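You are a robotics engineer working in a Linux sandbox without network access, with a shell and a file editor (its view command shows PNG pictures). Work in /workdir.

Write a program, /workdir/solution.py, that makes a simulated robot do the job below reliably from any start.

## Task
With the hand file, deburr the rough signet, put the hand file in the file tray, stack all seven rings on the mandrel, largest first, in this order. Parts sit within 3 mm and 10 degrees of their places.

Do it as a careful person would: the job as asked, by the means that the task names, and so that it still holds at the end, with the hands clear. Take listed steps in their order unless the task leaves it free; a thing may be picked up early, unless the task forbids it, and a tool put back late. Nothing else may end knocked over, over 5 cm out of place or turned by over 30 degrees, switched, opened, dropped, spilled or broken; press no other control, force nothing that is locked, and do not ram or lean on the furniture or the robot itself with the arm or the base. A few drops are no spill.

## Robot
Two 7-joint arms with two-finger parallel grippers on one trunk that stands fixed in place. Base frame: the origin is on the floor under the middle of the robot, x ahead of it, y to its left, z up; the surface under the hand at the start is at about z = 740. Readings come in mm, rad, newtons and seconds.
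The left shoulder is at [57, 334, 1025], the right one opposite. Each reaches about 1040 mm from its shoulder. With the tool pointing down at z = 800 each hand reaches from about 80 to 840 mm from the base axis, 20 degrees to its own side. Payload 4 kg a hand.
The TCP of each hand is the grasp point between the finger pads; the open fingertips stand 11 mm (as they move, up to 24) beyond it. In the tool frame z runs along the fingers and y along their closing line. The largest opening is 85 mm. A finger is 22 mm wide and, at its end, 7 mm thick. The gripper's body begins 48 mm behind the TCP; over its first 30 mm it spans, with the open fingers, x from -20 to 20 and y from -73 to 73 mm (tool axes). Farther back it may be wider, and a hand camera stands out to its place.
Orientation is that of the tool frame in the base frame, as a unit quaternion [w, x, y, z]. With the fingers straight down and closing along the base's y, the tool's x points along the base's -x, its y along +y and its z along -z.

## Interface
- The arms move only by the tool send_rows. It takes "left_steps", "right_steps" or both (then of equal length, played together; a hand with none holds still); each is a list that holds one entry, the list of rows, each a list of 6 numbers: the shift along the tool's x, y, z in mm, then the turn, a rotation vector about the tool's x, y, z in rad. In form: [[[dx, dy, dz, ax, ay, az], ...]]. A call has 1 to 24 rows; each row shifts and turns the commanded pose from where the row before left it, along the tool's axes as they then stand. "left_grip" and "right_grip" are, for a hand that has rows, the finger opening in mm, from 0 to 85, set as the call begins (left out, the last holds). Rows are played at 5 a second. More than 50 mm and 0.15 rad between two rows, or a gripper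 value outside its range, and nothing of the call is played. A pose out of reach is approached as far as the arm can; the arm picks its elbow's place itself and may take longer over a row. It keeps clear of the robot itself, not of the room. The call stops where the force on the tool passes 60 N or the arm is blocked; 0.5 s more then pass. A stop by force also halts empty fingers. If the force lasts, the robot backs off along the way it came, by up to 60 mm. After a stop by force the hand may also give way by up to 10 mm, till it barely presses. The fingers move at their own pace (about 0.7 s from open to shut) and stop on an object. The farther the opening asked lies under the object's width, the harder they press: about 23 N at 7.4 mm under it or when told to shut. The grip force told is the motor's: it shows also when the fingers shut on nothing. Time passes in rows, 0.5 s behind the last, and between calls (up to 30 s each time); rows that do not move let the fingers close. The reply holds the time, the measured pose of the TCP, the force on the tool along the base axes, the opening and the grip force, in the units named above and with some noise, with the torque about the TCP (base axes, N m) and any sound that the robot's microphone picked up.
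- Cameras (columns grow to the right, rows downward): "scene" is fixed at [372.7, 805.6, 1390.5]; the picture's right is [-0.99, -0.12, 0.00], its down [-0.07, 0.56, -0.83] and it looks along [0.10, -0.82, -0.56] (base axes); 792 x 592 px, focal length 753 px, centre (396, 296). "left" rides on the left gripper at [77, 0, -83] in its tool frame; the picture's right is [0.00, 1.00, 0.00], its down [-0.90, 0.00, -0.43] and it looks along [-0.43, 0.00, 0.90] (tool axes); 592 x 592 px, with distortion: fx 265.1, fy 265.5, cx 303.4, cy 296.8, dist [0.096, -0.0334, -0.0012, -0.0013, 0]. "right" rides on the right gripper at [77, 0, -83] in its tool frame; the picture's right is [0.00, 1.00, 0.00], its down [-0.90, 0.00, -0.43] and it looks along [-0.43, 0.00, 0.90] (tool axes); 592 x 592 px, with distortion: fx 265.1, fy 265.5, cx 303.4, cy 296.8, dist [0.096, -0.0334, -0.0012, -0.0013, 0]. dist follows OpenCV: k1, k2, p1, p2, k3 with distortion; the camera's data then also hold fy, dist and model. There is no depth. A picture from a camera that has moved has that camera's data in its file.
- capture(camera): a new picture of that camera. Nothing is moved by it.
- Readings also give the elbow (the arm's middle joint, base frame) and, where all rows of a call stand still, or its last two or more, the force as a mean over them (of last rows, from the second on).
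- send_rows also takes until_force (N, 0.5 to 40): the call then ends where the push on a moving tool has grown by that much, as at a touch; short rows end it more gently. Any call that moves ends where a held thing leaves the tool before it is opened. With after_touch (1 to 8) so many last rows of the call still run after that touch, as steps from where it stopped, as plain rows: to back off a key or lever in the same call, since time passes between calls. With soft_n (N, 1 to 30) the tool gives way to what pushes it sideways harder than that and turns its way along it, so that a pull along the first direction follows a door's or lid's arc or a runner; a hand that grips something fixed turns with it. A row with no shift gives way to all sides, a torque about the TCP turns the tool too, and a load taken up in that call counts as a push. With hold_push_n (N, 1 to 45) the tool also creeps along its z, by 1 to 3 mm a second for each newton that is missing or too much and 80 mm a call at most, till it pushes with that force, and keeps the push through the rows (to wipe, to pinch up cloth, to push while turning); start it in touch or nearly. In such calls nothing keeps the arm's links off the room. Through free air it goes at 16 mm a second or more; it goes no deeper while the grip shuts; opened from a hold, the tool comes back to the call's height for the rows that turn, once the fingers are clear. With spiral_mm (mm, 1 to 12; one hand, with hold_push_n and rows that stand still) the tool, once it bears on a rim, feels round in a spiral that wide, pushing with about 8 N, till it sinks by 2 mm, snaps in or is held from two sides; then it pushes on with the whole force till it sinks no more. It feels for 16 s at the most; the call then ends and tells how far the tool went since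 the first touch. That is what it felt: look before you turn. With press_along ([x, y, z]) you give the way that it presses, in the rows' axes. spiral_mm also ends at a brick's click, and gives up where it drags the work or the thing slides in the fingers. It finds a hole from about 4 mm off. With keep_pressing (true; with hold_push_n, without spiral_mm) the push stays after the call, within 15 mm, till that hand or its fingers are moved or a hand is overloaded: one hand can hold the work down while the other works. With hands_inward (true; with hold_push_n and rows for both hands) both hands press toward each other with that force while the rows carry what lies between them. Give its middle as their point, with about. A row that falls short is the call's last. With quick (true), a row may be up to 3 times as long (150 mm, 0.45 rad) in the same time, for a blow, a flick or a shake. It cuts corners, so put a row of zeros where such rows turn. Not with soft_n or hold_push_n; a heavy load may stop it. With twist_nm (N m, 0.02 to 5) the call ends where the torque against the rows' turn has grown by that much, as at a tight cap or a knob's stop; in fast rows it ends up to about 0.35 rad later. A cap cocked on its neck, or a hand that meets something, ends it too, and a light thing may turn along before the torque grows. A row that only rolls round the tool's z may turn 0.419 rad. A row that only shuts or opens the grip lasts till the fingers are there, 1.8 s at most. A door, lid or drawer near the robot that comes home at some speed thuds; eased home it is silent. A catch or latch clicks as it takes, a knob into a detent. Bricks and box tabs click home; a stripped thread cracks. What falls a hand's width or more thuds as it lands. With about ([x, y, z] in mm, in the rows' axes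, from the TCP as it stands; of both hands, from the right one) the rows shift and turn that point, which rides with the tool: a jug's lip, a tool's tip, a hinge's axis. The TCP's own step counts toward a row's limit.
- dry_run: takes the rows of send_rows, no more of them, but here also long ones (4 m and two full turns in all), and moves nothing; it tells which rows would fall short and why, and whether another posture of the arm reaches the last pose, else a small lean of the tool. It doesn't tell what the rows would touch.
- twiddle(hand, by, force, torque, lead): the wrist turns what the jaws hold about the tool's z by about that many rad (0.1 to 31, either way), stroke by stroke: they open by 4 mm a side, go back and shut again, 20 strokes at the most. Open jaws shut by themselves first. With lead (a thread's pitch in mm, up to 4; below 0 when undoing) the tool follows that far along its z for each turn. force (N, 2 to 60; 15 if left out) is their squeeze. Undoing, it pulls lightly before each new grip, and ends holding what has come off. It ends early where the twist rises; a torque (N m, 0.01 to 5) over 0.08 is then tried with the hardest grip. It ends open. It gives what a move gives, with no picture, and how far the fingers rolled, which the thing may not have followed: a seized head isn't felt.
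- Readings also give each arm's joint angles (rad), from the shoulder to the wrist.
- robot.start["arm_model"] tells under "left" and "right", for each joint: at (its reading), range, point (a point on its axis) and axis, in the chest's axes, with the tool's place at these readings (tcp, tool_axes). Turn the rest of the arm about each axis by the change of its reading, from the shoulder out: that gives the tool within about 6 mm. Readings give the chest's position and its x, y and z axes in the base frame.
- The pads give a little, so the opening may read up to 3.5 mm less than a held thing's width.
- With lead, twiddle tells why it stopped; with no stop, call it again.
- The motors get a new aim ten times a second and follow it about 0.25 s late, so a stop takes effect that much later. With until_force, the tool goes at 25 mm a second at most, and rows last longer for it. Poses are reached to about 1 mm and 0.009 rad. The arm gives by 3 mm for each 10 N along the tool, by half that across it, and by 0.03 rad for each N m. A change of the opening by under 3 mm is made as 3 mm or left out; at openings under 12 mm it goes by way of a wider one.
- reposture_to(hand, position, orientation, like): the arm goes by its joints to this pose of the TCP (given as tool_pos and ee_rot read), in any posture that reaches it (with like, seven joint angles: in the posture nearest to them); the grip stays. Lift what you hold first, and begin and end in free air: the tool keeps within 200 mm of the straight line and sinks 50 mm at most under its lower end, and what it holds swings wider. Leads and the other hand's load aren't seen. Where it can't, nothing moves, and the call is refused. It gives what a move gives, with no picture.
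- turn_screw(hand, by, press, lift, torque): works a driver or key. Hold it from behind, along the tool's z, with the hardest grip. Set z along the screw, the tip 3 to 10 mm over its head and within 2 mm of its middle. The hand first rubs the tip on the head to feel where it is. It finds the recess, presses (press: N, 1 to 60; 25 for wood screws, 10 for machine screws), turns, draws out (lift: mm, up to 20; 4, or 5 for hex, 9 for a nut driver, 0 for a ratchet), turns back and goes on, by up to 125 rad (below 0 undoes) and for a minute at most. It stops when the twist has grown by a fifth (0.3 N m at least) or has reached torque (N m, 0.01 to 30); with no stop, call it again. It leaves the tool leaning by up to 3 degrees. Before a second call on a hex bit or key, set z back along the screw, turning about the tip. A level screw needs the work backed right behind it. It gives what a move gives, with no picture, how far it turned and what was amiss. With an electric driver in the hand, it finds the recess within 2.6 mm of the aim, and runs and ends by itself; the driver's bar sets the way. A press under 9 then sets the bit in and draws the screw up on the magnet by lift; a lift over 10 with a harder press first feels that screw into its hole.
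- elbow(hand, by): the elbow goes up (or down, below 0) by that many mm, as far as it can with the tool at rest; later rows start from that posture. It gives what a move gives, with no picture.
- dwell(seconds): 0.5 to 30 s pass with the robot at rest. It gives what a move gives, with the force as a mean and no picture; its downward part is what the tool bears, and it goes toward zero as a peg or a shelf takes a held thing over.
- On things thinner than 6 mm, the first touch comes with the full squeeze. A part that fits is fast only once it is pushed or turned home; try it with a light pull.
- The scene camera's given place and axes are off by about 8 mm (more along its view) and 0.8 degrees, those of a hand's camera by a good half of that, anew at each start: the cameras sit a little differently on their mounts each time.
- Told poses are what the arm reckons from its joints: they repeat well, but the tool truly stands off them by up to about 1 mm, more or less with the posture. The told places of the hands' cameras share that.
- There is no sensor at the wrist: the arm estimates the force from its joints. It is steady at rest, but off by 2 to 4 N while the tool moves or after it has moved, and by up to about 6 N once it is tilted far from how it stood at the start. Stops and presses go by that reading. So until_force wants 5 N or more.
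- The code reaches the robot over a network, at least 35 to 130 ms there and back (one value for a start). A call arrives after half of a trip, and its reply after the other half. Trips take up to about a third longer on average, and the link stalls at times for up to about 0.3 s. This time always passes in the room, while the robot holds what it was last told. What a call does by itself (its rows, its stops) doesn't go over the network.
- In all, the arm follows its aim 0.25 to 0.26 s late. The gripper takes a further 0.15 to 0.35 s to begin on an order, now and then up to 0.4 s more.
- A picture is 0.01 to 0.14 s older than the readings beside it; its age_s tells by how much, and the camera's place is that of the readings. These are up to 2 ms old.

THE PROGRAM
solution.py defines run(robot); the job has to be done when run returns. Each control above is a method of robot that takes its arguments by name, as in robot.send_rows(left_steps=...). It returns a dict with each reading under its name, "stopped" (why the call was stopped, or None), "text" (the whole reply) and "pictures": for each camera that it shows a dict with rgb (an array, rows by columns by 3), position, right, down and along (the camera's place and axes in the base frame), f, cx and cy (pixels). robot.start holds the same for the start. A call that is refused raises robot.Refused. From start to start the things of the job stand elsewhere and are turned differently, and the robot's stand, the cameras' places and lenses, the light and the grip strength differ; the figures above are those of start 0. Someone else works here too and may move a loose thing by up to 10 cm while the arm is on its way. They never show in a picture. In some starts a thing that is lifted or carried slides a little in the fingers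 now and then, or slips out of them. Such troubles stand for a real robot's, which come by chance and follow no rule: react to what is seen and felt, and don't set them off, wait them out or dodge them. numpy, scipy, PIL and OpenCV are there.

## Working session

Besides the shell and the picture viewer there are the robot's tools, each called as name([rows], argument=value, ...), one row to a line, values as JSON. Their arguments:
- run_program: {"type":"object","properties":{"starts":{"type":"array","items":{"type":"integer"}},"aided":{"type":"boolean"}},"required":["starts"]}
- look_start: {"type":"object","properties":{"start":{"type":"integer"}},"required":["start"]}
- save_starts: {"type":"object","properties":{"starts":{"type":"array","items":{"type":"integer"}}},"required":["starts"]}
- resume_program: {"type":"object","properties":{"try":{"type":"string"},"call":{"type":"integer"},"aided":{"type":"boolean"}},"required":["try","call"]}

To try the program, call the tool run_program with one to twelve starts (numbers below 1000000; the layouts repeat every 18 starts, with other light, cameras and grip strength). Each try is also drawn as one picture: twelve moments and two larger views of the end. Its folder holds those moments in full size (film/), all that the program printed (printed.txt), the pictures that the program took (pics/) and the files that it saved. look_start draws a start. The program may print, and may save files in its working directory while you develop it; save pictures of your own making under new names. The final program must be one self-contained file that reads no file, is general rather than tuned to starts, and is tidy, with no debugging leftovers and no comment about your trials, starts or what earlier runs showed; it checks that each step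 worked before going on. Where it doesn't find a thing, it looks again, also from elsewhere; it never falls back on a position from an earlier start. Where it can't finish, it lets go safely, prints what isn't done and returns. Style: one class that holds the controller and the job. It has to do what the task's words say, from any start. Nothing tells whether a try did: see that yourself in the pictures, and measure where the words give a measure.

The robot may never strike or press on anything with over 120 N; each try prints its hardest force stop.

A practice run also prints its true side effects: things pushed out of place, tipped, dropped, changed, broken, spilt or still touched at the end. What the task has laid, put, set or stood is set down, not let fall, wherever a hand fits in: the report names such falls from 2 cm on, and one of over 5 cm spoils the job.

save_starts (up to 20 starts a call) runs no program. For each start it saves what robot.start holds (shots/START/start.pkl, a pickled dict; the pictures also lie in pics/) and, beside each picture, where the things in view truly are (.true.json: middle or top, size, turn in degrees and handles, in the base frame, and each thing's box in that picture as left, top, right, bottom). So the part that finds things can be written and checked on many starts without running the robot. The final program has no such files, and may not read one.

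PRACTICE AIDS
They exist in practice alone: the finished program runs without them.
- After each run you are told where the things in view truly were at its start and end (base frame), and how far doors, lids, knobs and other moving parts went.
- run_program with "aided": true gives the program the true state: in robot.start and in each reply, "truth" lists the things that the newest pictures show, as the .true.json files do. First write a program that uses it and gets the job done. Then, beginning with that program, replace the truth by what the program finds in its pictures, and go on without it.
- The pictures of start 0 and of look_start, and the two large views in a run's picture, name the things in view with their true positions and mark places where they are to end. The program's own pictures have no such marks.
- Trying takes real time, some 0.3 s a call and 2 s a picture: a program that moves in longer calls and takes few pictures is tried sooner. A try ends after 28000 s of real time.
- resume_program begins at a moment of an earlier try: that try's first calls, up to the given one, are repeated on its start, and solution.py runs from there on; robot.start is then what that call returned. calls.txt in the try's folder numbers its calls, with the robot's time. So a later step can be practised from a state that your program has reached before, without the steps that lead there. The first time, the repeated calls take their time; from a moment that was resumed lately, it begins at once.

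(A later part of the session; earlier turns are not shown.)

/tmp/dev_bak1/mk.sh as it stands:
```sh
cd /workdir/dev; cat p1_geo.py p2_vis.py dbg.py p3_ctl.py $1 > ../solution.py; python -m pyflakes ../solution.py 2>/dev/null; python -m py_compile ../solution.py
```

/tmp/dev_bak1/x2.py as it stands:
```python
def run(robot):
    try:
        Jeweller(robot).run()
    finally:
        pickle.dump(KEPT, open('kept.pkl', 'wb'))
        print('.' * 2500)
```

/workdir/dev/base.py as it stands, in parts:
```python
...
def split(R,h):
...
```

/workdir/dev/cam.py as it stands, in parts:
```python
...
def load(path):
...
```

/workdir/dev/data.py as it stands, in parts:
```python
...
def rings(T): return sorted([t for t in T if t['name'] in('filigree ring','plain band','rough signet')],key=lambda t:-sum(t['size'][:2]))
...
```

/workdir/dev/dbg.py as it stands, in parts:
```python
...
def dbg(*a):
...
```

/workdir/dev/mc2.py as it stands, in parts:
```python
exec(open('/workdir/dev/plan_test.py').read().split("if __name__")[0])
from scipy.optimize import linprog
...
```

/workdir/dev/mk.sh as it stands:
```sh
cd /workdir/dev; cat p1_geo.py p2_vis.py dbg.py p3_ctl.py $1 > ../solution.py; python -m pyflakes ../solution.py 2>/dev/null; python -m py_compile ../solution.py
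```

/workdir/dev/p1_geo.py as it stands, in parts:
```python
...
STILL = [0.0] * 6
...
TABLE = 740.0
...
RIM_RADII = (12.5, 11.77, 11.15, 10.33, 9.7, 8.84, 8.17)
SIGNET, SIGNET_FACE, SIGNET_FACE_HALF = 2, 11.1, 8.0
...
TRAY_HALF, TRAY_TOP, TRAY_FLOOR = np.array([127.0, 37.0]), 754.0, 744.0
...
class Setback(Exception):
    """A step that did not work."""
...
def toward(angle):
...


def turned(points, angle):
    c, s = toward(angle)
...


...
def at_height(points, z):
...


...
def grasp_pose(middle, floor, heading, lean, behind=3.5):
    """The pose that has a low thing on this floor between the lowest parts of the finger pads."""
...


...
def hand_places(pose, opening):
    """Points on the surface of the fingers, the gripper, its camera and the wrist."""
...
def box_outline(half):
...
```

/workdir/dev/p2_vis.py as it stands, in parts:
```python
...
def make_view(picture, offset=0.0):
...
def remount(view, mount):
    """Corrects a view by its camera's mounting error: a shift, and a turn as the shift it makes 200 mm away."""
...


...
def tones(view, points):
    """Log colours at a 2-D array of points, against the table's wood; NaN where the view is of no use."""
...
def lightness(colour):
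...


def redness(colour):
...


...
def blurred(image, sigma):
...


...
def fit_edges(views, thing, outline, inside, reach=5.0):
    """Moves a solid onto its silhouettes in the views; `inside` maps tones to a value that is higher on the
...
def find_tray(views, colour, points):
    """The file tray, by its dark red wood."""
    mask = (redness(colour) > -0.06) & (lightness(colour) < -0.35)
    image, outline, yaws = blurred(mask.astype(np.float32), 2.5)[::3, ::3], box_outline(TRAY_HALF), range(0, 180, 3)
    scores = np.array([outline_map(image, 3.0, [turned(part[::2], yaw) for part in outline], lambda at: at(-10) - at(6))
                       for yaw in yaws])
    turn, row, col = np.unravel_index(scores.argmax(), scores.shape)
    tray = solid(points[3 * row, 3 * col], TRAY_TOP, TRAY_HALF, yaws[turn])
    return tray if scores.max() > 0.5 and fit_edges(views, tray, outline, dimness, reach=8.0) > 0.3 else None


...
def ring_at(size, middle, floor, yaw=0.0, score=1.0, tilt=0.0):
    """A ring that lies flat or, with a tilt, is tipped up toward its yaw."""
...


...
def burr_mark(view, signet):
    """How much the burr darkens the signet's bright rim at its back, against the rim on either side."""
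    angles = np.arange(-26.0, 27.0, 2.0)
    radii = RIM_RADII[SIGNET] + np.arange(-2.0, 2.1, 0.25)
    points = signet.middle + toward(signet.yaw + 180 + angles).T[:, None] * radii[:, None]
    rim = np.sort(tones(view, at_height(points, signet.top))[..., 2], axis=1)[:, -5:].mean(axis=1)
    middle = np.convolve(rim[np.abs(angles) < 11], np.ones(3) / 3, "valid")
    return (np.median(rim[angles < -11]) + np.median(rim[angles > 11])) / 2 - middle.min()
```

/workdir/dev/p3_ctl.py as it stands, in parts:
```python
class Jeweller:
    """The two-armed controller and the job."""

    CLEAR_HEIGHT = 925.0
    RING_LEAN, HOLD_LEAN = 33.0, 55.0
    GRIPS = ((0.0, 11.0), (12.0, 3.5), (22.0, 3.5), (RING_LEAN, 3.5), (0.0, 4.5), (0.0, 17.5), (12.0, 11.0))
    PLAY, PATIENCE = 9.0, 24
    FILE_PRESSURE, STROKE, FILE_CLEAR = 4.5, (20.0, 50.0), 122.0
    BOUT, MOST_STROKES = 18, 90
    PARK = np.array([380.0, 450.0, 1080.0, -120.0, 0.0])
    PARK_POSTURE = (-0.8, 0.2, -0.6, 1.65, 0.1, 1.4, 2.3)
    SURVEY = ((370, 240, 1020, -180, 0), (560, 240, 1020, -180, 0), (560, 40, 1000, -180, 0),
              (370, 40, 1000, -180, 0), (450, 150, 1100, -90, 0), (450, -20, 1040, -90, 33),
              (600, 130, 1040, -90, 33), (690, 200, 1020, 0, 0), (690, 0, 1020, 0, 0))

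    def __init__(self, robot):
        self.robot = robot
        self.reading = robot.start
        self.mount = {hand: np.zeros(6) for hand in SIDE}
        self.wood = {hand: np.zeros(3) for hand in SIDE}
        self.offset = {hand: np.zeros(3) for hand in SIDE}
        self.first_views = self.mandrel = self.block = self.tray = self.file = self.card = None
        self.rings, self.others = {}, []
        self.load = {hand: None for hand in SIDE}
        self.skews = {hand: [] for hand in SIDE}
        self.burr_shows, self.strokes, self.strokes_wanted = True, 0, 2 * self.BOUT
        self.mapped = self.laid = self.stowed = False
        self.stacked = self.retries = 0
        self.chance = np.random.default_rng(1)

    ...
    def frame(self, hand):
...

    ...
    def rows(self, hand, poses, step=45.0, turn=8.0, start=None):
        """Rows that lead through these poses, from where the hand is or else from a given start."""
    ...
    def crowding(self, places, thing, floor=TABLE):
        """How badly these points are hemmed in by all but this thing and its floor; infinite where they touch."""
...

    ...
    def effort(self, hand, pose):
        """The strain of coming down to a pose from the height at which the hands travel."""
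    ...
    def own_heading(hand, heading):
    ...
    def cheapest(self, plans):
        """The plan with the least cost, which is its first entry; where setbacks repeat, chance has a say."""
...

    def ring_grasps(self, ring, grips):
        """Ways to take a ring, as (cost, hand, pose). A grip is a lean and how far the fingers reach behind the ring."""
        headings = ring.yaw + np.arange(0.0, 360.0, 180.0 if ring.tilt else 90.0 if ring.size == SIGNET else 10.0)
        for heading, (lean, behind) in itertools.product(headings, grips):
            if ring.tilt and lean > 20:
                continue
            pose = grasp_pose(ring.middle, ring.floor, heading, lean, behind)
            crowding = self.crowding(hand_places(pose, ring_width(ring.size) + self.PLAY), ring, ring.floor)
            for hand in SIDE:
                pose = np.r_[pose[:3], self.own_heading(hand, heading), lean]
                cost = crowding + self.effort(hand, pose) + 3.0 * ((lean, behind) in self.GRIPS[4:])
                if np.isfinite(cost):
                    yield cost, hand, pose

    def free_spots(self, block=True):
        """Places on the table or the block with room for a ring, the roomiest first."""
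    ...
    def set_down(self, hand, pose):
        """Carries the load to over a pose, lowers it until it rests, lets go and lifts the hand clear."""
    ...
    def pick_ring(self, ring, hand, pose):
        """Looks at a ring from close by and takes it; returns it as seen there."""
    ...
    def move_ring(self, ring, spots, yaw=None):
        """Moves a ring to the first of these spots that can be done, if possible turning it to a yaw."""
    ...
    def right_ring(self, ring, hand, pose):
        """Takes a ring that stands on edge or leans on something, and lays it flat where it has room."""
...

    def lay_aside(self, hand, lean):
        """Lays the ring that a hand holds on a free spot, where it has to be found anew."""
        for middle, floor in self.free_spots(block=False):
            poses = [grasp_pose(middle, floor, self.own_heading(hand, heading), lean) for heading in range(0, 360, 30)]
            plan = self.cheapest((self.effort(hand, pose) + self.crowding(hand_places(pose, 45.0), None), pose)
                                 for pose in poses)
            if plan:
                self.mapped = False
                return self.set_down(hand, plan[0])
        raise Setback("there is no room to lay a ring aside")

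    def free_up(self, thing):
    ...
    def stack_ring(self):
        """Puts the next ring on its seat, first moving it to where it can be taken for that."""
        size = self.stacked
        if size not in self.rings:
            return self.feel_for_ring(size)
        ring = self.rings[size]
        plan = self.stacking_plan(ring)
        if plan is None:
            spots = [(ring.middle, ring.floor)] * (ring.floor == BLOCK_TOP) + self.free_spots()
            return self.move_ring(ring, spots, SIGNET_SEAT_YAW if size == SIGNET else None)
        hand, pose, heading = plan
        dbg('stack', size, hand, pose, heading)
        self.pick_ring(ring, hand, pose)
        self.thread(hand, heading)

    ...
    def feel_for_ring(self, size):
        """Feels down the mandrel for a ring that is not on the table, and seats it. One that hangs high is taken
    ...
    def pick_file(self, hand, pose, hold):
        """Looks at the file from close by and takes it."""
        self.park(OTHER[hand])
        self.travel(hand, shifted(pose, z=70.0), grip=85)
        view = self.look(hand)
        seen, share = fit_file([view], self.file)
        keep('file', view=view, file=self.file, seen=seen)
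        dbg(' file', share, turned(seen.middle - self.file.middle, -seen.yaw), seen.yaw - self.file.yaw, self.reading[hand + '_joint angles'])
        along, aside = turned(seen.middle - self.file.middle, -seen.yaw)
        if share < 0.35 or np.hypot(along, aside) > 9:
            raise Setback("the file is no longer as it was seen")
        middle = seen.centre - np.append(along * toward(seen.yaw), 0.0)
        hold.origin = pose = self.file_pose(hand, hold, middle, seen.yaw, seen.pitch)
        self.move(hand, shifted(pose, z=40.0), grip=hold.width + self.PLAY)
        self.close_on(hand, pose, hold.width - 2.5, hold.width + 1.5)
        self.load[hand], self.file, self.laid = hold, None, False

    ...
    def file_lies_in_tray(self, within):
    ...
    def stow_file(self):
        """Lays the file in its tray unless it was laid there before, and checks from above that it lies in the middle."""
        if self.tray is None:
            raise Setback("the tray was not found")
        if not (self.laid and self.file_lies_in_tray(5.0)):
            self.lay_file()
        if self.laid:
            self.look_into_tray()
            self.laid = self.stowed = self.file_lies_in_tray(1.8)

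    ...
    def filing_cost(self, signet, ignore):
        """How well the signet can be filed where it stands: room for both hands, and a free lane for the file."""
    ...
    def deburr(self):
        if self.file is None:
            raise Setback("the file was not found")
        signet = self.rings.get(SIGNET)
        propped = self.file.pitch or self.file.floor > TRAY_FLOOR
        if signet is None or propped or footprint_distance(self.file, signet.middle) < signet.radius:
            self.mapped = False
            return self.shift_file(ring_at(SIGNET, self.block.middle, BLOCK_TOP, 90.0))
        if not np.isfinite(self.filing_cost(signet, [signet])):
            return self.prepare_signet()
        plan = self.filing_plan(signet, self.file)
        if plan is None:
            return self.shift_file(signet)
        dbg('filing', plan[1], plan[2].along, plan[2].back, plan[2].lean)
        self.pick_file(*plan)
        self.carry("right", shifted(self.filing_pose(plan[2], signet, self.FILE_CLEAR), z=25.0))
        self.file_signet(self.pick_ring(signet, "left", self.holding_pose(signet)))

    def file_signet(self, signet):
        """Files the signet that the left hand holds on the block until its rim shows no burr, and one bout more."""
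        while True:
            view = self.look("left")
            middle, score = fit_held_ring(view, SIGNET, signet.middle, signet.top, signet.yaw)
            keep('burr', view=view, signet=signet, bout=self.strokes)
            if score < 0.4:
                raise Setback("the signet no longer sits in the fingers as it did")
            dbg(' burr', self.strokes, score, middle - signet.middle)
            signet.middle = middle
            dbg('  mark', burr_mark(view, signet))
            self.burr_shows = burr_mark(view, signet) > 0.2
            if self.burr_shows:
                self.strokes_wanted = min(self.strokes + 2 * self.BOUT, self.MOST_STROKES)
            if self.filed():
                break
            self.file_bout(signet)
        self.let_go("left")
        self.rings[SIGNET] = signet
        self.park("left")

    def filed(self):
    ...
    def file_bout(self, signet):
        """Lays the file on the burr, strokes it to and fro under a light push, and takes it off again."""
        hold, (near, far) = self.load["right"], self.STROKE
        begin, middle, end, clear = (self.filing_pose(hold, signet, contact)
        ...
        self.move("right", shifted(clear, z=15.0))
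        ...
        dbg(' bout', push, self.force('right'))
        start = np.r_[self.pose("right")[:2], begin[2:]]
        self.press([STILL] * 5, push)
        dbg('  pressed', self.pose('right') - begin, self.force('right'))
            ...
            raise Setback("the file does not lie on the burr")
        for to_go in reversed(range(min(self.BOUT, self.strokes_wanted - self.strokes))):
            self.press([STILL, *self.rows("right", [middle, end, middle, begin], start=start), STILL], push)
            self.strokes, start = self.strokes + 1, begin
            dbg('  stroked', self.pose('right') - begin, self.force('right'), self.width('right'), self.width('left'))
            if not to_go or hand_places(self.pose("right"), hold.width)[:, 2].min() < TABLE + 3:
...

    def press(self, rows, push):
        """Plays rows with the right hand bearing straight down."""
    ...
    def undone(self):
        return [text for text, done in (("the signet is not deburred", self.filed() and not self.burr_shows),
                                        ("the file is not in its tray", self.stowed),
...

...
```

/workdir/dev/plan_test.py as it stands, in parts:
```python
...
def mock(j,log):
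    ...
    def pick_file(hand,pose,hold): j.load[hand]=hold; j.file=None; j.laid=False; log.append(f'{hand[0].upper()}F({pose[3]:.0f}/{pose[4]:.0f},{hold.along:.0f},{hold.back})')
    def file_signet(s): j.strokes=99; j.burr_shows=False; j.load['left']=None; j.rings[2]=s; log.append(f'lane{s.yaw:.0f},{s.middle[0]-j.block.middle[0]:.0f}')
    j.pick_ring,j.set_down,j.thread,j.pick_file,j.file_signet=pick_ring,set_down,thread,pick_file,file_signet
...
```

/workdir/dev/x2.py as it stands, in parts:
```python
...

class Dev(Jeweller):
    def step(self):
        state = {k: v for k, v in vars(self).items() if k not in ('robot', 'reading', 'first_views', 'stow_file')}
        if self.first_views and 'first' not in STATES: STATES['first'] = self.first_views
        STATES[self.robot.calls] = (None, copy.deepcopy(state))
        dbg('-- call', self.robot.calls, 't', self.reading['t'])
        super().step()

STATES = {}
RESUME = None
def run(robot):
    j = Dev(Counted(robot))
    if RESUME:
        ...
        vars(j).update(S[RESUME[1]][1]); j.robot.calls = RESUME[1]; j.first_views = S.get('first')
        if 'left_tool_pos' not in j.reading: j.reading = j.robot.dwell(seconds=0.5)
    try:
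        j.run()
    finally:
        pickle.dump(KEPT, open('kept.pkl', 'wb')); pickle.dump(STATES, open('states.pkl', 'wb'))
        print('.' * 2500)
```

```bash
cd /workdir && cp dev/p2_vis.py dev/p2_vis.py.bak3 && python - <<'EOF'
def sub(p, pairs):
    s=open(p).read()
    for a,b in pairs:
        assert s.count(a)==1,(s.count(a),a)
        s=s.replace(a,b)
    open(p,'w').write(s)
sub('dev/p2_vis.py',[
("""    mask = (redness(colour) > -0.06) & (lightness(colour) < -0.35)
    image, outline, yaws = blurred(mask.astype(np.float32), 2.5)[::3, ::3], box_outline(TRAY_HALF), range(0, 180, 3)
""","""    shade = np.where(redness(colour) > -0.06, np.clip(-lightness(colour), 0.0, 1.0), 0.0)
    image, outline, yaws = blurred(shade, 2.5)[::3, ::3], box_outline(TRAY_HALF), range(0, 180, 3)
"""),
("scores.max() > 0.5 and fit_edges(views, tray, outline, dimness, reach=8.0) > 0.3","scores.max() > 0.3 and fit_edges(views, tray, outline, dimness, reach=8.0) > 0.5"),
('''    """How much the burr darkens the signet's bright rim at its back, against the rim on either side."""
    angles = np.arange(-26.0, 27.0, 2.0)
    radii = RIM_RADII[SIGNET] + np.arange(-2.0, 2.1, 0.25)
    points = signet.middle + toward(signet.yaw + 180 + angles).T[:, None] * radii[:, None]
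    rim = np.sort(tones(view, at_height(points, signet.top))[..., 2], axis=1)[:, -5:].mean(axis=1)
    middle = np.convolve(rim[np.abs(angles) < 11], np.ones(3) / 3, "valid")
    return (np.median(rim[angles < -11]) + np.median(rim[angles > 11])) / 2 - middle.min()
''','''    """The share of its brightness over the ground that the signet's rim loses at its back, where the burr sits."""
    angles = np.arange(-26.0, 27.0, 2.0)
    radii = RIM_RADII[SIGNET] + np.r_[np.linspace(-0.75, 0.25, 5), 3.0]
    points = signet.middle + toward(signet.yaw + 180 + angles).T[:, None] * radii[:, None]
    blue = tones(view, at_height(points, signet.top))[..., 2]
    rim = blue[:, :-1].mean(axis=1) - np.median(blue[:, -1])
    back = np.convolve(rim[np.abs(angles) < 11], np.ones(3) / 3, "valid").min()
    return 1.0 - back / max((np.median(rim[angles < -11]) + np.median(rim[angles > 11])) / 2, 0.1)
'''),
])
sub('dev/p3_ctl.py',[
("BOUT, MOST_STROKES = 18, 90","BOUT, MOST_STROKES = 36, 180"),
("        self.burr_shows, self.strokes, self.strokes_wanted = True, 0, 2 * self.BOUT\n",
 "        self.burr, self.turns, self.strokes, self.strokes_wanted = \"unseen\", 0, 0, 2 * self.BOUT\n"),
('''    def ring_grasps(self, ring, grips):
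        """Ways to take a ring, as (cost, hand, pose). A grip is a lean and how far the fingers reach behind the ring."""
        headings = ring.yaw + np.arange(0.0, 360.0, 180.0 if ring.tilt else 90.0 if ring.size == SIGNET else 10.0)
''','''    def ring_grasps(self, ring, grips, turn=None):
        """Ways to take a ring, as (cost, hand, pose), at headings that lie a turn apart, from the ring's yaw on.
        A grip is a lean and how far the fingers reach behind the ring's middle."""
        headings = ring.yaw + np.arange(0, 360, turn or (180 if ring.tilt else 90 if ring.size == SIGNET else 10))
'''),
('''    def lay_aside(self, hand, lean):
        """Lays the ring that a hand holds on a free spot, where it has to be found anew."""
        for middle, floor in self.free_spots(block=False):
            poses = [grasp_pose(middle, floor, self.own_heading(hand, heading), lean) for heading in range(0, 360, 30)]
            plan = self.cheapest((self.effort(hand, pose) + self.crowding(hand_places(pose, 45.0), None), pose)
                                 for pose in poses)
            if plan:
                self.mapped = False
                return self.set_down(hand, plan[0])
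        raise Setback("there is no room to lay a ring aside")
''','''    def lay_aside(self, hand, lean, lift=0.0):
        """Lays the ring that a hand holds on a free spot, to be found anew; returns the spot and the heading."""
        for middle, floor in self.free_spots(block=False):
            poses = [grasp_pose(middle, floor + lift, self.own_heading(hand, heading), lean)
                     for heading in range(0, 360, 30)]
            plan = self.cheapest((self.effort(hand, pose) + self.crowding(hand_places(pose, 45.0), None), pose)
                                 for pose in poses)
            if plan:
                self.mapped = False
                self.set_down(hand, plan[0])
                return middle, plan[0][3]
        raise Setback("there is no room to lay a ring aside")

    def turn_over(self, signet):
        """Turns the signet's other rim up: stands it on its flat face, and from there lays it over."""
        plan = self.cheapest(self.ring_grasps(signet, [(self.HOLD_LEAN, 3.5)], 360))
        if plan is None:
            return self.move_ring(signet, self.free_spots(), 90.0)
        dbg('turn over', *plan)
        self.pick_ring(signet, *plan)
        self.burr, self.turns = "unseen", self.turns + 1
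        middle, heading = self.lay_aside(plan[0], self.HOLD_LEAN - 90, SIGNET_FACE + 2.5)
        self.rings[SIGNET] = signet = ring_at(SIGNET, middle, TABLE, heading + 180, tilt=90.0)
        plan = self.cheapest(self.ring_grasps(signet, self.GRIPS, 360))
        if plan:
            self.right_ring(signet, *plan)
'''),
("        if share < 0.35 or np.hypot(along, aside) > 9:\n","        if share < 0.4 or abs(aside) > 6:\n"),
('''        if not np.isfinite(self.filing_cost(signet, [signet])):
''','''        if self.burr == "below" and not signet.tilt:
            return self.turn_over(signet)
        if not np.isfinite(self.filing_cost(signet, [signet])):
'''),
('''            self.burr_shows = burr_mark(view, signet) > 0.2
            if self.burr_shows:
                self.strokes_wanted = min(self.strokes + 2 * self.BOUT, self.MOST_STROKES)
''','''            if burr_mark(view, signet) > 0.38:
                self.burr, self.strokes_wanted = "there", min(self.strokes + 2 * self.BOUT, self.MOST_STROKES)
            elif self.burr != "unseen" and self.strokes:
                self.burr = "gone"
            elif not self.strokes and self.turns < 4:
                self.burr = "below"
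                raise Setback("the signet's upper rim shows no burr")
'''),
('''        start = np.r_[self.pose("right")[:2], begin[2:]]
''','''        start = np.r_[self.pose("right")[:2], begin[2:]]
'''),
('''        for to_go in reversed(range(min(self.BOUT, self.strokes_wanted - self.strokes))):
            self.press([STILL, *self.rows("right", [middle, end, middle, begin], start=start), STILL], push)
            self.strokes, start = self.strokes + 1, begin
''','''        for to_go in reversed(range(0, min(self.BOUT, self.strokes_wanted - self.strokes), 3)):
            self.press([STILL, *self.rows("right", [middle, end, middle, begin, middle, end], start=start), STILL], push)
            self.strokes, start, begin, end = self.strokes + 3, end, end, begin
'''),
('''        """Lays the file on the burr, strokes it to and fro under a light push, and takes it off again."""''',
'''        """Lays the file on the burr, strokes it under a light push, and takes it off again. The strokes come in
        threes, from either end in turn, so that the handle does not creep along in the fingers."""'''),
('self.filed() and not self.burr_shows','self.filed() and self.burr == "gone"'),
])
sub('dev/x2.py',[("RESUME = None","RESUME = ('035_start0', 227)"),
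("        if 'left_tool_pos' not in j.reading:","        if 'burr_shows' in vars(j): j.strokes_wanted = 72\n        if 'left_tool_pos' not in j.reading:"),
("class Dev(Jeweller):\n","""class Dev(Jeweller):
    def look(self, hand):
        r = self.robot.capture(camera=hand)
        view = make_view(r["pictures"][hand], self.offset[hand]); remount(view, self.mount[hand]); view.wood = self.wood[hand]
        hold = self.load['right']
        for t in r.get("truth") or []:
            if t['name'] == 'hand file' and 'centre' in t and hasattr(hold, 'along'):
                place, axes = self.frame('right'); dbg('   DRIFT', turned((np.array(t['centre']) - place - axes @ hold.point)[:2], -t['yaw']))
            if t['name'] == 'rough signet' and 'centre' in t and t['tilt'] != getattr(Dev, 'tilt', 0):
                Dev.tilt = t['tilt']; dbg('   SIGNET', t['centre'], t['tilt'], t['yaw'])
        return view
""")])
sub('dev/plan_test.py',[("j.burr_shows=False","j.burr='gone'")])
EOF
sh dev/mk.sh x2.py; grep -n "def file_signet" -A28 dev/p3_ctl.py
```

```text
786:    def file_signet(self, signet):
787-        """Files the signet that the left hand holds on the block until its rim shows no burr, and one bout more."""
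788-        while True:
789-            view = self.look("left")
790-            middle, score = fit_held_ring(view, SIGNET, signet.middle, signet.top, signet.yaw)
791-            keep('burr', view=view, signet=signet, bout=self.strokes)
792-            if score < 0.4:
793-                raise Setback("the signet no longer sits in the fingers as it did")
794-            dbg(' burr', self.strokes, score, middle - signet.middle)
795-            signet.middle = middle
796-            dbg('  mark', burr_mark(view, signet))
797-            if burr_mark(view, signet) > 0.38:
798-                self.burr, self.strokes_wanted = "there", min(self.strokes + 2 * self.BOUT, self.MOST_STROKES)
799-            elif self.burr != "unseen" and self.strokes:
800-                self.burr = "gone"
801-            elif not self.strokes and self.turns < 4:
802-                self.burr = "below"
803-                raise Setback("the signet's upper rim shows no burr")
804-            if self.filed():
805-                break
806-            self.file_bout(signet)
807-        self.let_go("left")
808-        self.rings[SIGNET] = signet
809-        self.park("left")
810-
811-    def filed(self):
812-        return self.strokes >= self.strokes_wanted
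813-
814-    def file_bout(self, signet):
```

resume_program(try="035_start0", call=227, aided=true)

```text
start 0: the program ran to its end; ended at 1489 s after 732 calls; force stops 0; side effects: none; picture: runs/036_start0/film.png
truly, at the start (base frame, mm): hand file middle [629.0, -117.0, 748.0], turned -138.0 degrees; rough signet middle [664.0, 37.0, 745.0], turned 29.0 degrees; file tray top [380.0, 40.0, 744.0], turned -90.0 degrees; filigree ring middle [596.0, 136.0, 745.0], turned 130.0 degrees; filigree ring middle [534.0, 32.0, 745.0], turned -98.0 degrees; filigree ring middle [555.0, 230.0, 745.0], turned 15.0 degrees; plain band middle [557.0, 279.0, 745.0], turned -51.0 degrees; filigree ring middle [601.0, 311.0, 745.0], turned -15.0 degrees; filigree ring middle [608.0, 185.0, 745.0], turned -68.0 degrees; brooch case middle [470.0, 365.0, 754.0], turned -84.0 degrees; file tray middle [380.0, 40.0, 747.0], turned -90.0 degrees; casket lid middle [525.0, -325.0, 756.0], turned -2.0 degrees; tin middle [570.0, 365.0, 752.0], turned -90.0 degrees; teal box lid flap middle [510.0, 439.0, 741.0], turned to 0.0 degrees (shut 90.0, open 0.0)
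truly, at the end (base frame, mm): 
truly, parts that move: teal box lid flap turns from 90 (shut) to 0 (open) degrees: 0 at the start, 0 to 0 on the way, 0 at the end; teal box right lid wing turns from 90 (shut) to 0 (open) degrees: 0 at the start, 0 to 0 on the way, 0 at the end; teal box lid turns from 90 (shut) to 0 (open) degrees: 0 at the start, 0 to 0 on the way, 0 at the end; teal box right back ear turns from 90 (shut) to 0 (open) degrees: 0 at the start, 0 to 0 on the way, 0 at the end; teal box left lid wing turns from 90 (shut) to 0 (open) degrees: 0 at the start, 0 to 0 on the way, 0 at the end
.......................................................................................................................................................................................................................................................................................................................................................................................................................................................................................................................................................................................................................................................................................................................................................................................................................................................................................................................................................................................................................................................................................................................................................................................................................................................................................................................................................................................................................................................................................................................................................................................................................................................................................................................................................................................................................................................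............................................................................................................................................................................................................................................................................................................................................................................................................................................................................................................................................................................................................................................................................................................................................
```

```bash
cd /workdir; grep -v '^\.\.\.' runs/036_start0/printed.txt | grep -vE '^(rings|map| \[|  eased|  opened|  regrip| felt [1-9])' | cut -c1-150 | head -150
```

```text
-- call 227 t 350.3
filing [663.  -87.1 765.8  41.7   0. ] -42.0 180 0.0
   SIGNET [476.  37. 759.] 179 91.0
 file 1.0 [3.  0.3] 0.03 [ 0.1  1.1 -0.7  0.9  0.6  1.3  0.1]
 grip 17.2 0.2 23.1 [ 0.3 -0.  -0.4  0.  -0.3]
   DRIFT [ 1.2 -0.1]
 seen [-0.   0.5  1.   0.1 -0.   0.  -0. ] [1.7 1. ] 4.06 [-0.6  1.3 -1.1  1.9  0.2  0.3  1.5]
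 grip 23.2 -0.3 22.9 [ 0.5 -0.5 -0.3  0.2  0. ]
   DRIFT [ 1.2 -0.1]
 burr 0 0.88 [0.2 0. ]
  mark 0.21
Setback: the signet's upper rim shows no burr.
-- call 244 t 379.8
 set True [ 0.  -0.2 -0.2  0.2 -0.1] [-1.7 -0.1  2.3] 17.2
-- call 300 t 456.8
turn over right [477.9  20.5 778.6  91.1  55. ]
 seen [0.1 0.6 1.  0.3 0.  0.1 0.2] [ 0.2 -0.7] 0.55 [-0.5  1.4 -1.2  1.9  0.9  0.3  0.7]
 grip 23.2 -0.3 23.1 [-0.3 -0.1 -0.3 -0.1  0. ]
Setback: the right hand was stopped: stopped in row 5 (right hand): the held thing left the tool; the commanded pose is now the measured one.
-- call 307 t 472.2
-- call 356 t 537.5
move 2 left [ 476.3   36.7  779.8 -116.3    0. ] to [475.2  37.2] -99.0
 seen [0.1 0.6 0.9 0.3 0.2 0.1 0.2] [0. 0.] -0.83 [ 0.1  0.9 -0.9  1.6  0.8  1.1  0.8]
 grip 23.2 -0.3 23.1 [-0.1 -0.2  0.2  0.3 -0.1]
 set True [ 0.5  0.2 -0.2  0.1 -0.2] [ 0.8 -3.7 -1.7] 23.2
-- call 368 t 564.5
filing [663.4 -88.2 765.8  41.9   0. ] -42.0 180 0.0
 file 1.0 [3.3 0.2] -0.0 [ 0.4  1.   0.1  0.9 -0.1  1.2  0.4]
 grip 17.2 0.2 23.0 [-0.3  0.3 -0.3  0.3 -0.3]
   DRIFT [ 0.8 -0.4]
 seen [0.  0.5 1.  0.1 0.  0.  0.1] [1.3 1.1] 3.33 [-0.6  1.3 -1.1  1.8  0.2  0.5  1.5]
 grip 23.2 -0.3 23.2 [ 0.2  0.2 -0.8 -0.1  0. ]
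   DRIFT [ 0.8 -0.4]
 burr 0 0.89 [0.2 0. ]
  mark 0.02
Setback: the signet's upper rim shows no burr.
-- call 385 t 593.2
 set True [ 0.3 -0.4 -0.1  0.1  0.1] [-0.8 -0.9  1.4] 17.2
-- call 441 t 671.9
turn over right [474.1  20.7 778.6  81.9  55. ]
 seen [0.1 0.6 1.  0.2 0.  0.1 0.1] [ 0.3 -1. ] 0.04 [-0.4  1.2 -1.   2.   0.2 -0.1  1.2]
 grip 23.2 -0.3 22.3 [-0.1 -0.   0.1 -0.  -0.1]
 set True [ 0.4  0.5  1.5 -0.2  0.2] [2.1 2.7 1.5] 23.2
right 2 left [454.2 230.2 765.8   0.    0. ]
 grip 23.2 -5.8 22.5 [ 0.6 -0.  -0.1  0.  -0.1]
 set True [ 0.3  0.6 -1.9  0.2  0.4] [ 2.1 -5.   1.3] 23.2
-- call 466 t 727.3
   SIGNET [448. 242. 745.] 0 -59.0
-- call 515 t 800.4
move 2 left [447.9 241.8 765.8  31.7   0. ] to [475.2  37.2] -171.0
 seen [0.  0.5 1.  0.1 0.1 0.  0.1] [0.4 0.4] 1.45 [ 0.   0.6 -0.3  2.   0.3  0.6 -1. ]
 grip 24.5 1.0 23.1 [ 0.4 -0.2 -0.1  0.2 -0.1]
Setback: the left hand was stopped: stopped in row 21 (left hand): the held thing left the tool; the commanded pose is now the measured one.
-- call 523 t 824.6
-- call 571 t 883.9
move 2 left [466.8 121.5 765.8 -90.6   0. ] to [475.2  37.2] -171.0
 seen [-0.1  0.1  0.7  0.2  0.1  0.2  0.1] [ 0.  -0.4] -2.46 [-0.   0.8 -0.8  1.8  0.8  0.9  0.5]
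 grip 24.5 1.0 22.5 [ 0.9  0.3 -0.4  0.2  0.2]
 set True [-0.2  0.3 -0.1 -0.2 -0.1] [ 0.6 -2.3  0.7] 24.5
-- call 583 t 910.7
filing [664.3 -89.1 765.8  42.    0. ] -42.0 180 0.0
 file 1.0 [2.8 0.1] 0.02 [ 0.5  1.   0.4  0.9 -0.4  1.3  0.6]
 grip 17.2 0.2 23.2 [ 0.6  0.4  0.5 -0.4 -0. ]
   DRIFT [1.7 0. ]
 seen [-0.   0.6  1.   0.1  0.   0.   0. ] [-0.3  1.2] -1.92 [-0.6  1.2 -1.1  2.1  0.2  0.   1.3]
 grip 23.2 -0.3 23.2 [ 0.2 -0.2 -0.2 -0.  -0.4]
   DRIFT [ 1.7 -0.1]
   SIGNET [475.  38. 759.] 1 99.0
 burr 0 0.87 [0.2 0. ]
  mark 0.88
 bout 11.12 [1.1 0.6 0.8]
  pressed [ 0.5  0.1 -0.3  0.1 -0.1] [-3.1 -0.3 11.7]
  stroked [ 2.6 -1.7 -3.9 -0.   0.6] [ 0.  -4.1  9.7] 17.2 23.2
  stroked [ 1.1  2.3 -6.8  0.4 -0.4] [-0.4  2.4  7.5] 17.2 23.2
  stroked [ 1.7 -2.2 -4.6 -0.4  0.4] [-0.9 -6.6  9.9] 17.2 23.2
  stroked [ 0.8  3.8 -6.9 -0.2 -0.5] [ 0.   3.5 11. ] 17.2 23.2
  stroked [ 1.6 -2.5 -5.1 -0.1  0.3] [-1.1 -5.7 10.6] 17.2 23.2
  stroked [ 1.   3.  -6.7  0.1 -0.6] [0.  4.2 9.4] 17.2 23.2
  stroked [ 1.9 -2.1 -5.2 -0.   0.3] [ 0.  -6.   8.7] 17.2 23.2
  stroked [ 0.8  5.1 -7.2  0.1 -0.7] [ 0.3  5.7 11. ] 17.2 23.2
  stroked [ 2.4 -2.1 -6.7 -0.4  0.6] [ 0.9 -5.7  9.1] 17.2 23.2
  stroked [ 1.5  2.3 -4.5  0.3 -0.4] [0.3 3.4 8.1] 17.2 23.2
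  stroked [ 2.  -1.8 -7.  -0.3  0. ] [-0.3 -3.9  9.4] 17.2 23.2
  stroked [ 0.8  2.4 -6.7 -0.  -0.5] [-0.6  3.   7.7] 17.2 23.2
   DRIFT [-5.6 -1. ]
   SIGNET [475.  38. 760.] 3 98.0
 burr 36 0.89 [-0.2  0. ]
  mark 0.05
 bout 11.32 [-0.3  0.2  1. ]
  pressed [ 0.5 -0.2  0.3 -0.  -0. ] [-2.8 -2.8 11.5]
  stroked [ 3.1 -2.6 -3.8 -0.1  0.2] [-0.5 -7.5  9.1] 17.2 23.2
  stroked [ 1.4  3.5 -7.  -0.2 -0.6] [-0.9  3.3  8.1] 17.2 23.2
  stroked [ 2.7 -3.4 -5.6 -0.1  0.3] [-1.2 -7.5 11.4] 17.2 23.2
  stroked [ 1.3  3.  -5.4  0.3 -0.4] [-1.   3.9  8.1] 17.2 23.2
  stroked [ 2.3 -2.7 -5.3 -0.2  0.3] [-0.3 -6.2  9.2] 17.2 23.2
  stroked [ 0.9  4.8 -6.8  0.1 -0.6] [-0.8  5.  11.1] 17.2 23.2
  stroked [ 2.2 -2.1 -6.3 -0.3  0. ] [-0.1 -5.2  8.1] 17.2 23.2
  stroked [ 1.5  2.6 -5.3  0.5 -0.5] [-1.1  3.1  8.1] 17.2 23.2
  stroked [ 2.5 -3.1 -5.9 -0.5  0.1] [-0.2 -6.  10.3] 17.2 23.2
  stroked [ 1.3  2.8 -5.7 -0.  -0.5] [0.2 3.5 8.1] 17.2 23.2
  stroked [ 1.4 -1.9 -6.8 -0.3  0. ] [-0.6 -5.7 10.9] 17.2 23.2
  stroked [ 1.7  3.3 -6.4 -0.  -0.5] [-0.2  3.3  8. ] 17.2 23.2
   DRIFT [-8.6 -0.6]
 burr 72 0.89 [0.2 0. ]
  mark -0.04
-- call 711 t 1113.2
stow right [380.1  84.3 769.8  90.    0. ]
 set True [ 0.5  0.  -0.3 -0.  -0.2] [ 0.3 -0.6  0.6] 17.2
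   SIGNET [475.  38. 759.] 0 97.0
 stowed (array([-9.4,  0.7]), np.float64(179.87036048457787))
-- call 721 t 1129.9
 file 1.0 [2.2 0.2] -0.04 [ 0.6  0.6 -0.3  1.8 -0.1  0.5  0.9]
 grip 17.2 0.2 22.8 [-0.3  0.  -0.   0.1  0.4]
stow right [380.2  75.2 772.1  90.   20. ]
 set True [ 0.1 -0.3  0.2  0.2  0.1] [-0.9 -0.7  2.1] 17.2
 stowed (array([0.5, 1.2]), np.float64(-179.89283756127145))
-- call 737 t 1149.9
stack 0 left [593.4 143.1 767.9 -70.   33. ] -75.0
 seen [ 1.   0.5  0.1 -0.1 -0.1 -0.   0. ] [ 0.2 -0.2] 0.0 [-0.5  1.  -0.9  1.7  0.4  0.4  0.8]
 grip 26.8 0.1 23.3 [-0.7  0.6  0.4  0.3  0. ]
Setback: the left hand was stopped: stopped in row 7 (left hand): the held thing left the tool; the commanded pose is now the measured one.
-- call 745 t 1163.6
-- call 793 t 1225.4
 stowed (array([0.6, 1.1]), np.float64(-179.71987013234644))
-- call 796 t 1234.7
stack 0 left [578.4 161.9 767.9 -90.   33. ] -75.0
 seen [ 1.   0.5  0.1 -0.1 -0.1 -0.1 -0.1] [0.4 0.1] 0.0 [-0.5  1.1 -1.1  1.6  0.5  0.8  1.1]
 grip 26.5 -0.2 22.3 [ 0.2 -1.   0.1  0.   0.4]
 inhand 26.5 0.62 [0.2 0.6] base 0.5 [-0.2 -0.6] [-0.4  0.9 -1.   1.6  0.4  0.6  0.7]
 seat True 0.1 [0.4 0.7] [ 1.3 -3.8  0.4] 26.5
-- call 811 t 1262.7
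stack 1 left [527.2  31.8 767.9   0.   33. ] -75.0
 seen [ 1.   0.8  0.1 -0.  -0.  -0. ] [0.2 0.1] 0.0 [ 1.2  0.8  0.6  2.   0.3  0.1 -1.1]
 grip 25.5 0.26 22.8 [-0.6 -0.1  0.5  0.1  0.2]
 inhand 25.5 0.52 [-1.1  1.1] base 0.58 [ 0.2 -0.3] [-0.4  0.9 -1.1  1.6  0.5  0.6  0.7]
 seat True 0.4 [0.1 0.5] [ 1.5 -4.3 -0.7] 25.2
-- call 825 t 1288.7
stack 2 left [475.8  30.4 781.9  95.7  33. ] -90.0
 seen [ 1.   0.1 -0.  -0.  -0. ] [0.1 0.2] 0.14 [ 1.1  1.1  0.7  1.1 -0.2  1.5 -2.2]
 grip 23.2 -0.3 22.2 [ 0.2  0.3 -0.2  0.1  0.2]
 inhand 23.2 0.57 [-1.2  0.6] base 0.54 [-0.  -0.6] [-0.4  1.1 -1.2  1.4  0.6  0.9  0.9]
 seat True 1.0 [0.2 0.1] [ 0.7 -4.7 -1. ] 23.2
-- call 840 t 1319.1
stack 3 left [552.9 237.5 767.9 -70.   33. ] -75.0
 seen [ 1.   0.9 -0.  -0. ] [0.2 0. ] 0.0 [-0.8  1.  -1.   1.9  0.6  0.5  0.8]
 grip 22.8 0.44 22.8 [ 0.2  0.4 -0.6 -0.1  0.1]
 inhand 22.8 0.52 [-0.2  0.9] base 0.56 [-0.2  0.3] [-0.4  0.9 -1.1  1.6  0.5  0.7  0.6]
 seat True 0.6 [ 0.9 -0.3] [ 6.  -1.5  2.3] 22.5
-- call 854 t 1340.7
stack 4 left [554.2 285.6 767.9 -70.   33. ] -75.0
```

```bash
cd /workdir && tail -n 6 runs/036_start0/printed.txt | cut -c1-120 && cat > dev/sub.py <<'EOF'
def sub(p, pairs):
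    s=open(p).read()
    for a,b in pairs:
        assert s.count(a)==1,(s.count(a),a)
        s=s.replace(a,b)
    open(p,'w').write(s)
EOF
python - <<'EOF'
exec(open('dev/sub.py').read())
sub('dev/p3_ctl.py',[
("        self.stacked = self.retries = 0\n","        self.stacked = self.lays = self.retries = 0\n"),
("""        self.set_down(hand, plan[0])
        self.laid = True
""","""        self.set_down(hand, plan[0])
        self.laid, self.lays = True, self.lays + 1
"""),
("self.file_lies_in_tray(1.8)","self.file_lies_in_tray(min(1.6 + 0.3 * self.lays, 2.8))"),
("""        if size not in self.rings:
            return self.feel_for_ring(size)
        ring = self.rings[size]
""","""        ring = self.rings.get(size)
        if ring is None or (ring.tilt and self.retries % 3 == 2):
            return self.feel_for_ring(size)
"""),
])
sub('dev/x2.py',[("RESUME = ('035_start0', 227)","RESUME = None"),
("        hold = self.load['right']\n","        hold = self.load['right']; Dev.truth = r.get('truth') or []\n"),
("    finally:\n","""    finally:
        for t in getattr(Dev, 'truth', []):
            if 'centre' in t and t['name'] in ('hand file', 'file tray', 'rough signet', 'filigree ring', 'plain band'): print('END', t['name'], t['centre'], t['tilt'], t['yaw'], t['size'][0], sep='|')
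""")])
EOF
cat > dev/sumry.py <<'EOF'
import sys,glob,re,json,numpy as np
for run in sorted(glob.glob(f'/workdir/runs/{sys.argv[1]}_start*')):
    L=[l.rstrip() for l in open(run+'/printed.txt') if not l.startswith('...')]
    E=[l.split('|')[1:] for l in L if l.startswith('END')]
    rings=sorted([(json.loads(e[1]),e) for e in E if e[0] not in('hand file','file tray')],key=lambda r:r[0][2])
    print('==',run.split('/')[-1],[l for l in L if l.startswith(('The job','Not done','Traceback'))],'t',[l.split()[-1] for l in L if l.startswith('-- call')][-1])
    print('  z',[r[0][2] for r in rings],'tilt',[int(float(r[1][2])) for r in rings],'marks',[l.split()[1] for l in L if l.startswith('  mark')],'drift',[re.sub(' +',' ',l[9:]) for l in L if 'DRIFT' in l][-1:])
    for l in L:
        if l.startswith(('Setback','nudge','right ','turn over','tipped',' felt 0.0')): print('   ',re.sub('; the commanded.*','',l)[:110])
EOF
sh dev/mk.sh x2.py
```

```text
 inhand 17.5 0.42 [-1.9  1.5] base 0.52 [ 0.4 -0.8] [-0.3  0.8 -0.9  1.6  0.3  0.6  0.8]
 seat True 1.2 [-0.3 -0.1] [ 1.9 -4.4  0.2] 17.5
-- call 951 t 1478.4
 stowed (array([0.7, 1.1]), np.float64(-179.75456770052952))
The job is done.
........................................................................................................................
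```

run_program(starts=[100,103,104,107,108,109,111,114], aided=true)

```text
start 100: the program ran to its end; ended at 618 s after 399 calls; force stops 0; side effects: none; picture: runs/037_start100/film.png
truly, at the start (base frame, mm): hand file middle [656.0, -158.0, 748.0], turned -3.0 degrees; rough signet middle [517.0, -126.0, 745.0], turned -150.0 degrees; file tray top [430.0, -60.0, 744.0], turned -90.0 degrees; filigree ring middle [723.0, -93.0, 745.0], turned 71.0 degrees; filigree ring middle [544.0, 160.0, 745.0], turned -159.0 degrees; filigree ring middle [510.0, 108.0, 745.0], turned 139.0 degrees; plain band middle [474.0, 172.0, 745.0], turned -96.0 degrees; filigree ring middle [721.0, -5.0, 745.0], turned 40.0 degrees; filigree ring middle [623.0, 88.0, 745.0], turned -64.0 degrees; brooch case middle [520.0, 265.0, 754.0], turned -84.0 degrees; tin middle [620.0, 265.0, 752.0], turned -90.0 degrees; teal box lid flap middle [560.0, 339.0, 741.0], turned to 0.0 degrees (shut 90.0, open 0.0); file tray middle [430.0, -60.0, 747.0], turned -90.0 degrees; teal box right lid wing middle [441.0, 437.0, 741.0], turned to 0.0 degrees (shut 90.0, open 0.0); teal box lid middle [560.0, 440.0, 741.0], turned to 0.0 degrees (shut 90.0, open 0.0); teal box left lid wing middle [679.0, 437.0, 741.0], turned to 0.0 degrees (shut 90.0, open 0.0)
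truly, at the end (base frame, mm): hand file middle [430.0, -61.0, 752.0], turned 90.0 degrees; rough signet middle [635.0, -40.0, 796.0], turned -87.0 degrees; file tray top [430.0, -60.0, 744.0], turned -90.0 degrees; filigree ring middle [635.0, -40.0, 767.0], turned 97.0 degrees; filigree ring middle [635.0, -40.0, 782.0], turned -159.0 degrees; filigree ring middle [635.0, -40.0, 810.0], turned 124.0 degrees; plain band middle [635.0, -40.0, 824.0], turned -110.0 degrees; filigree ring middle [635.0, -40.0, 838.0], turned 27.0 degrees; filigree ring middle [635.0, -40.0, 852.0], turned -71.0 degrees; file tray middle [430.0, -60.0, 747.0], turned -90.0 degrees; casket lid middle [575.0, -425.0, 756.0], turned -2.0 degrees; teal box right lid wing middle [441.0, 437.0, 741.0], turned to 0.0 degrees (shut 90.0, open 0.0); teal box lid middle [560.0, 440.0, 741.0], turned to 0.0 degrees (shut 90.0, open 0.0); teal box back wall middle [560.0, 546.0, 741.0], turned to -0.0 degrees (shut 90.0, open 0.0); teal box lid flap middle [560.0, 339.0, 741.0], turned to 0.0 degrees (shut 90.0, open 0.0); velvet liner middle [570.0, -538.0, 754.0], turned 1.0 degrees
truly, parts that move: teal box lid flap turns from 90 (shut) to 0 (open) degrees: 0 at the start, 0 to 0 on the way, 0 at the end; teal box right lid wing turns from 90 (shut) to 0 (open) degrees: 0 at the start, 0 to 0 on the way, 0 at the end; teal box lid turns from 90 (shut) to 0 (open) degrees: 0 at the start, 0 to 0 on the way, 0 at the end; teal box left lid wing turns from 90 (shut) to 0 (open) degrees: 0 at the start, 0 to 0 on the way, 0 at the end; teal box right back ear turns from 90 (shut) to 0 (open) degrees: 0 at the start, 0 to 0 on the way, 0 at the end; teal box back wall turns from 90 (shut) to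 0 (open) degrees: -0 at the start, -0 to -0 on the way, -0 at the end; teal box right side turns from 90 (shut) to 0 (open) degrees: 0 at the start, 0 to 0 on the way, 0 at the end
..........................................................................................................................................................................................................................................................................................................................................................................................................................................................................................................................................................................................................................................................................................................................................................................................................................................................................................................................................................................................................................................................................................................................................................................................................................................................................................................................................................................................................................................................................................................................................................................................................................................................................................................................................................................................................................................................................................................................................................................................................................................................................................................................................................................................................................................................................................................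.........................................................................................................................................................................................................................................................................................

start 103: the program ran to its end; ended at 556 s after 358 calls; force stops 0; side effects: none; picture: runs/037_start103/film.png
truly, at the start (base frame, mm): hand file middle [643.0, -175.0, 748.0], turned -178.0 degrees; rough signet middle [687.0, 41.0, 745.0], turned 166.0 degrees; file tray top [430.0, -110.0, 744.0], turned -90.0 degrees; filigree ring middle [566.0, -237.0, 745.0], turned 106.0 degrees; filigree ring middle [515.0, 119.0, 745.0], turned 115.0 degrees; filigree ring middle [593.0, 42.0, 745.0], turned -88.0 degrees; plain band middle [737.0, -102.0, 745.0], turned 121.0 degrees; filigree ring middle [633.0, -23.0, 745.0], turned 35.0 degrees; filigree ring middle [526.0, 66.0, 745.0], turned 62.0 degrees; file tray middle [430.0, -110.0, 747.0], turned -90.0 degrees; brooch case middle [520.0, 215.0, 754.0], turned -84.0 degrees; casket lid middle [575.0, -475.0, 756.0], turned -2.0 degrees; tin middle [620.0, 215.0, 752.0], turned -90.0 degrees; teal box lid flap middle [560.0, 289.0, 741.0], turned to 0.0 degrees (shut 90.0, open 0.0); velvet liner middle [570.0, -588.0, 754.0], turned 1.0 degrees
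truly, at the end (base frame, mm): hand file middle [429.0, -110.0, 752.0], turned -90.0 degrees; rough signet middle [635.0, -91.0, 796.0], turned -88.0 degrees; file tray top [430.0, -110.0, 744.0], turned -90.0 degrees; filigree ring middle [635.0, -91.0, 767.0], turned 106.0 degrees; filigree ring middle [635.0, -90.0, 782.0], turned 94.0 degrees; filigree ring middle [635.0, -90.0, 810.0], turned -98.0 degrees; plain band middle [635.0, -90.0, 824.0], turned 121.0 degrees; filigree ring middle [635.0, -90.0, 838.0], turned 45.0 degrees; filigree ring middle [635.0, -90.0, 852.0], turned 40.0 degrees; file tray middle [430.0, -110.0, 747.0], turned -90.0 degrees; casket lid middle [575.0, -475.0, 756.0], turned -2.0 degrees; teal box lid middle [560.0, 390.0, 741.0], turned to 0.0 degrees (shut 90.0, open 0.0); velvet liner middle [570.0, -588.0, 754.0], turned 1.0 degrees; teal box lid flap middle [560.0, 289.0, 741.0], turned to 0.0 degrees (shut 90.0, open 0.0); brooch case middle [520.0, 215.0, 754.0], turned -84.0 degrees
truly, parts that move: teal box lid flap turns from 90 (shut) to 0 (open) degrees: 0 at the start, 0 to 0 on the way, 0 at the end; teal box right back ear turns from 90 (shut) to 0 (open) degrees: 0 at the start, 0 to 0 on the way, 0 at the end; teal box right lid wing turns from 90 (shut) to 0 (open) degrees: 0 at the start, 0 to 0 on the way, 0 at the end; teal box right side turns from 90 (shut) to 0 (open) degrees: 0 at the start, 0 to 0 on the way, 0 at the end; teal box back wall turns from 90 (shut) to 0 (open) degrees: -0 at the start, -0 to -0 on the way, -0 at the end; teal box lid turns from 90 (shut) to 0 (open) degrees: 0 at the start, 0 to 0 on the way, 0 at the end; teal box left lid wing turns from 90 (shut) to 0 (open) degrees: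 0 at the start, 0 to 0 on the way, 0 at the end; teal box left back ear turns from 90 (shut) to 0 (open) degrees: 0 at the start, 0 to 0 on the way, 0 at the end
.............................................................................................................................................................................................................................................................................................................................................................................................................................................................................................................................................................................................................................................................................................................................................................................................................................................................................................................................................................................................................................................................................................................................................................................................................................................................................................................................................................................................................................................................................................................................................................................................................................................................................................................................................................................................................................................................................................................................................................................................................................................................................................................................................................................................................................................................................................................................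......................................................................................................................................................................................................................................................................

start 104: the program ran to its end; ended at 556 s after 338 calls; force stops 0; side effects: none; picture: runs/037_start104/film.png
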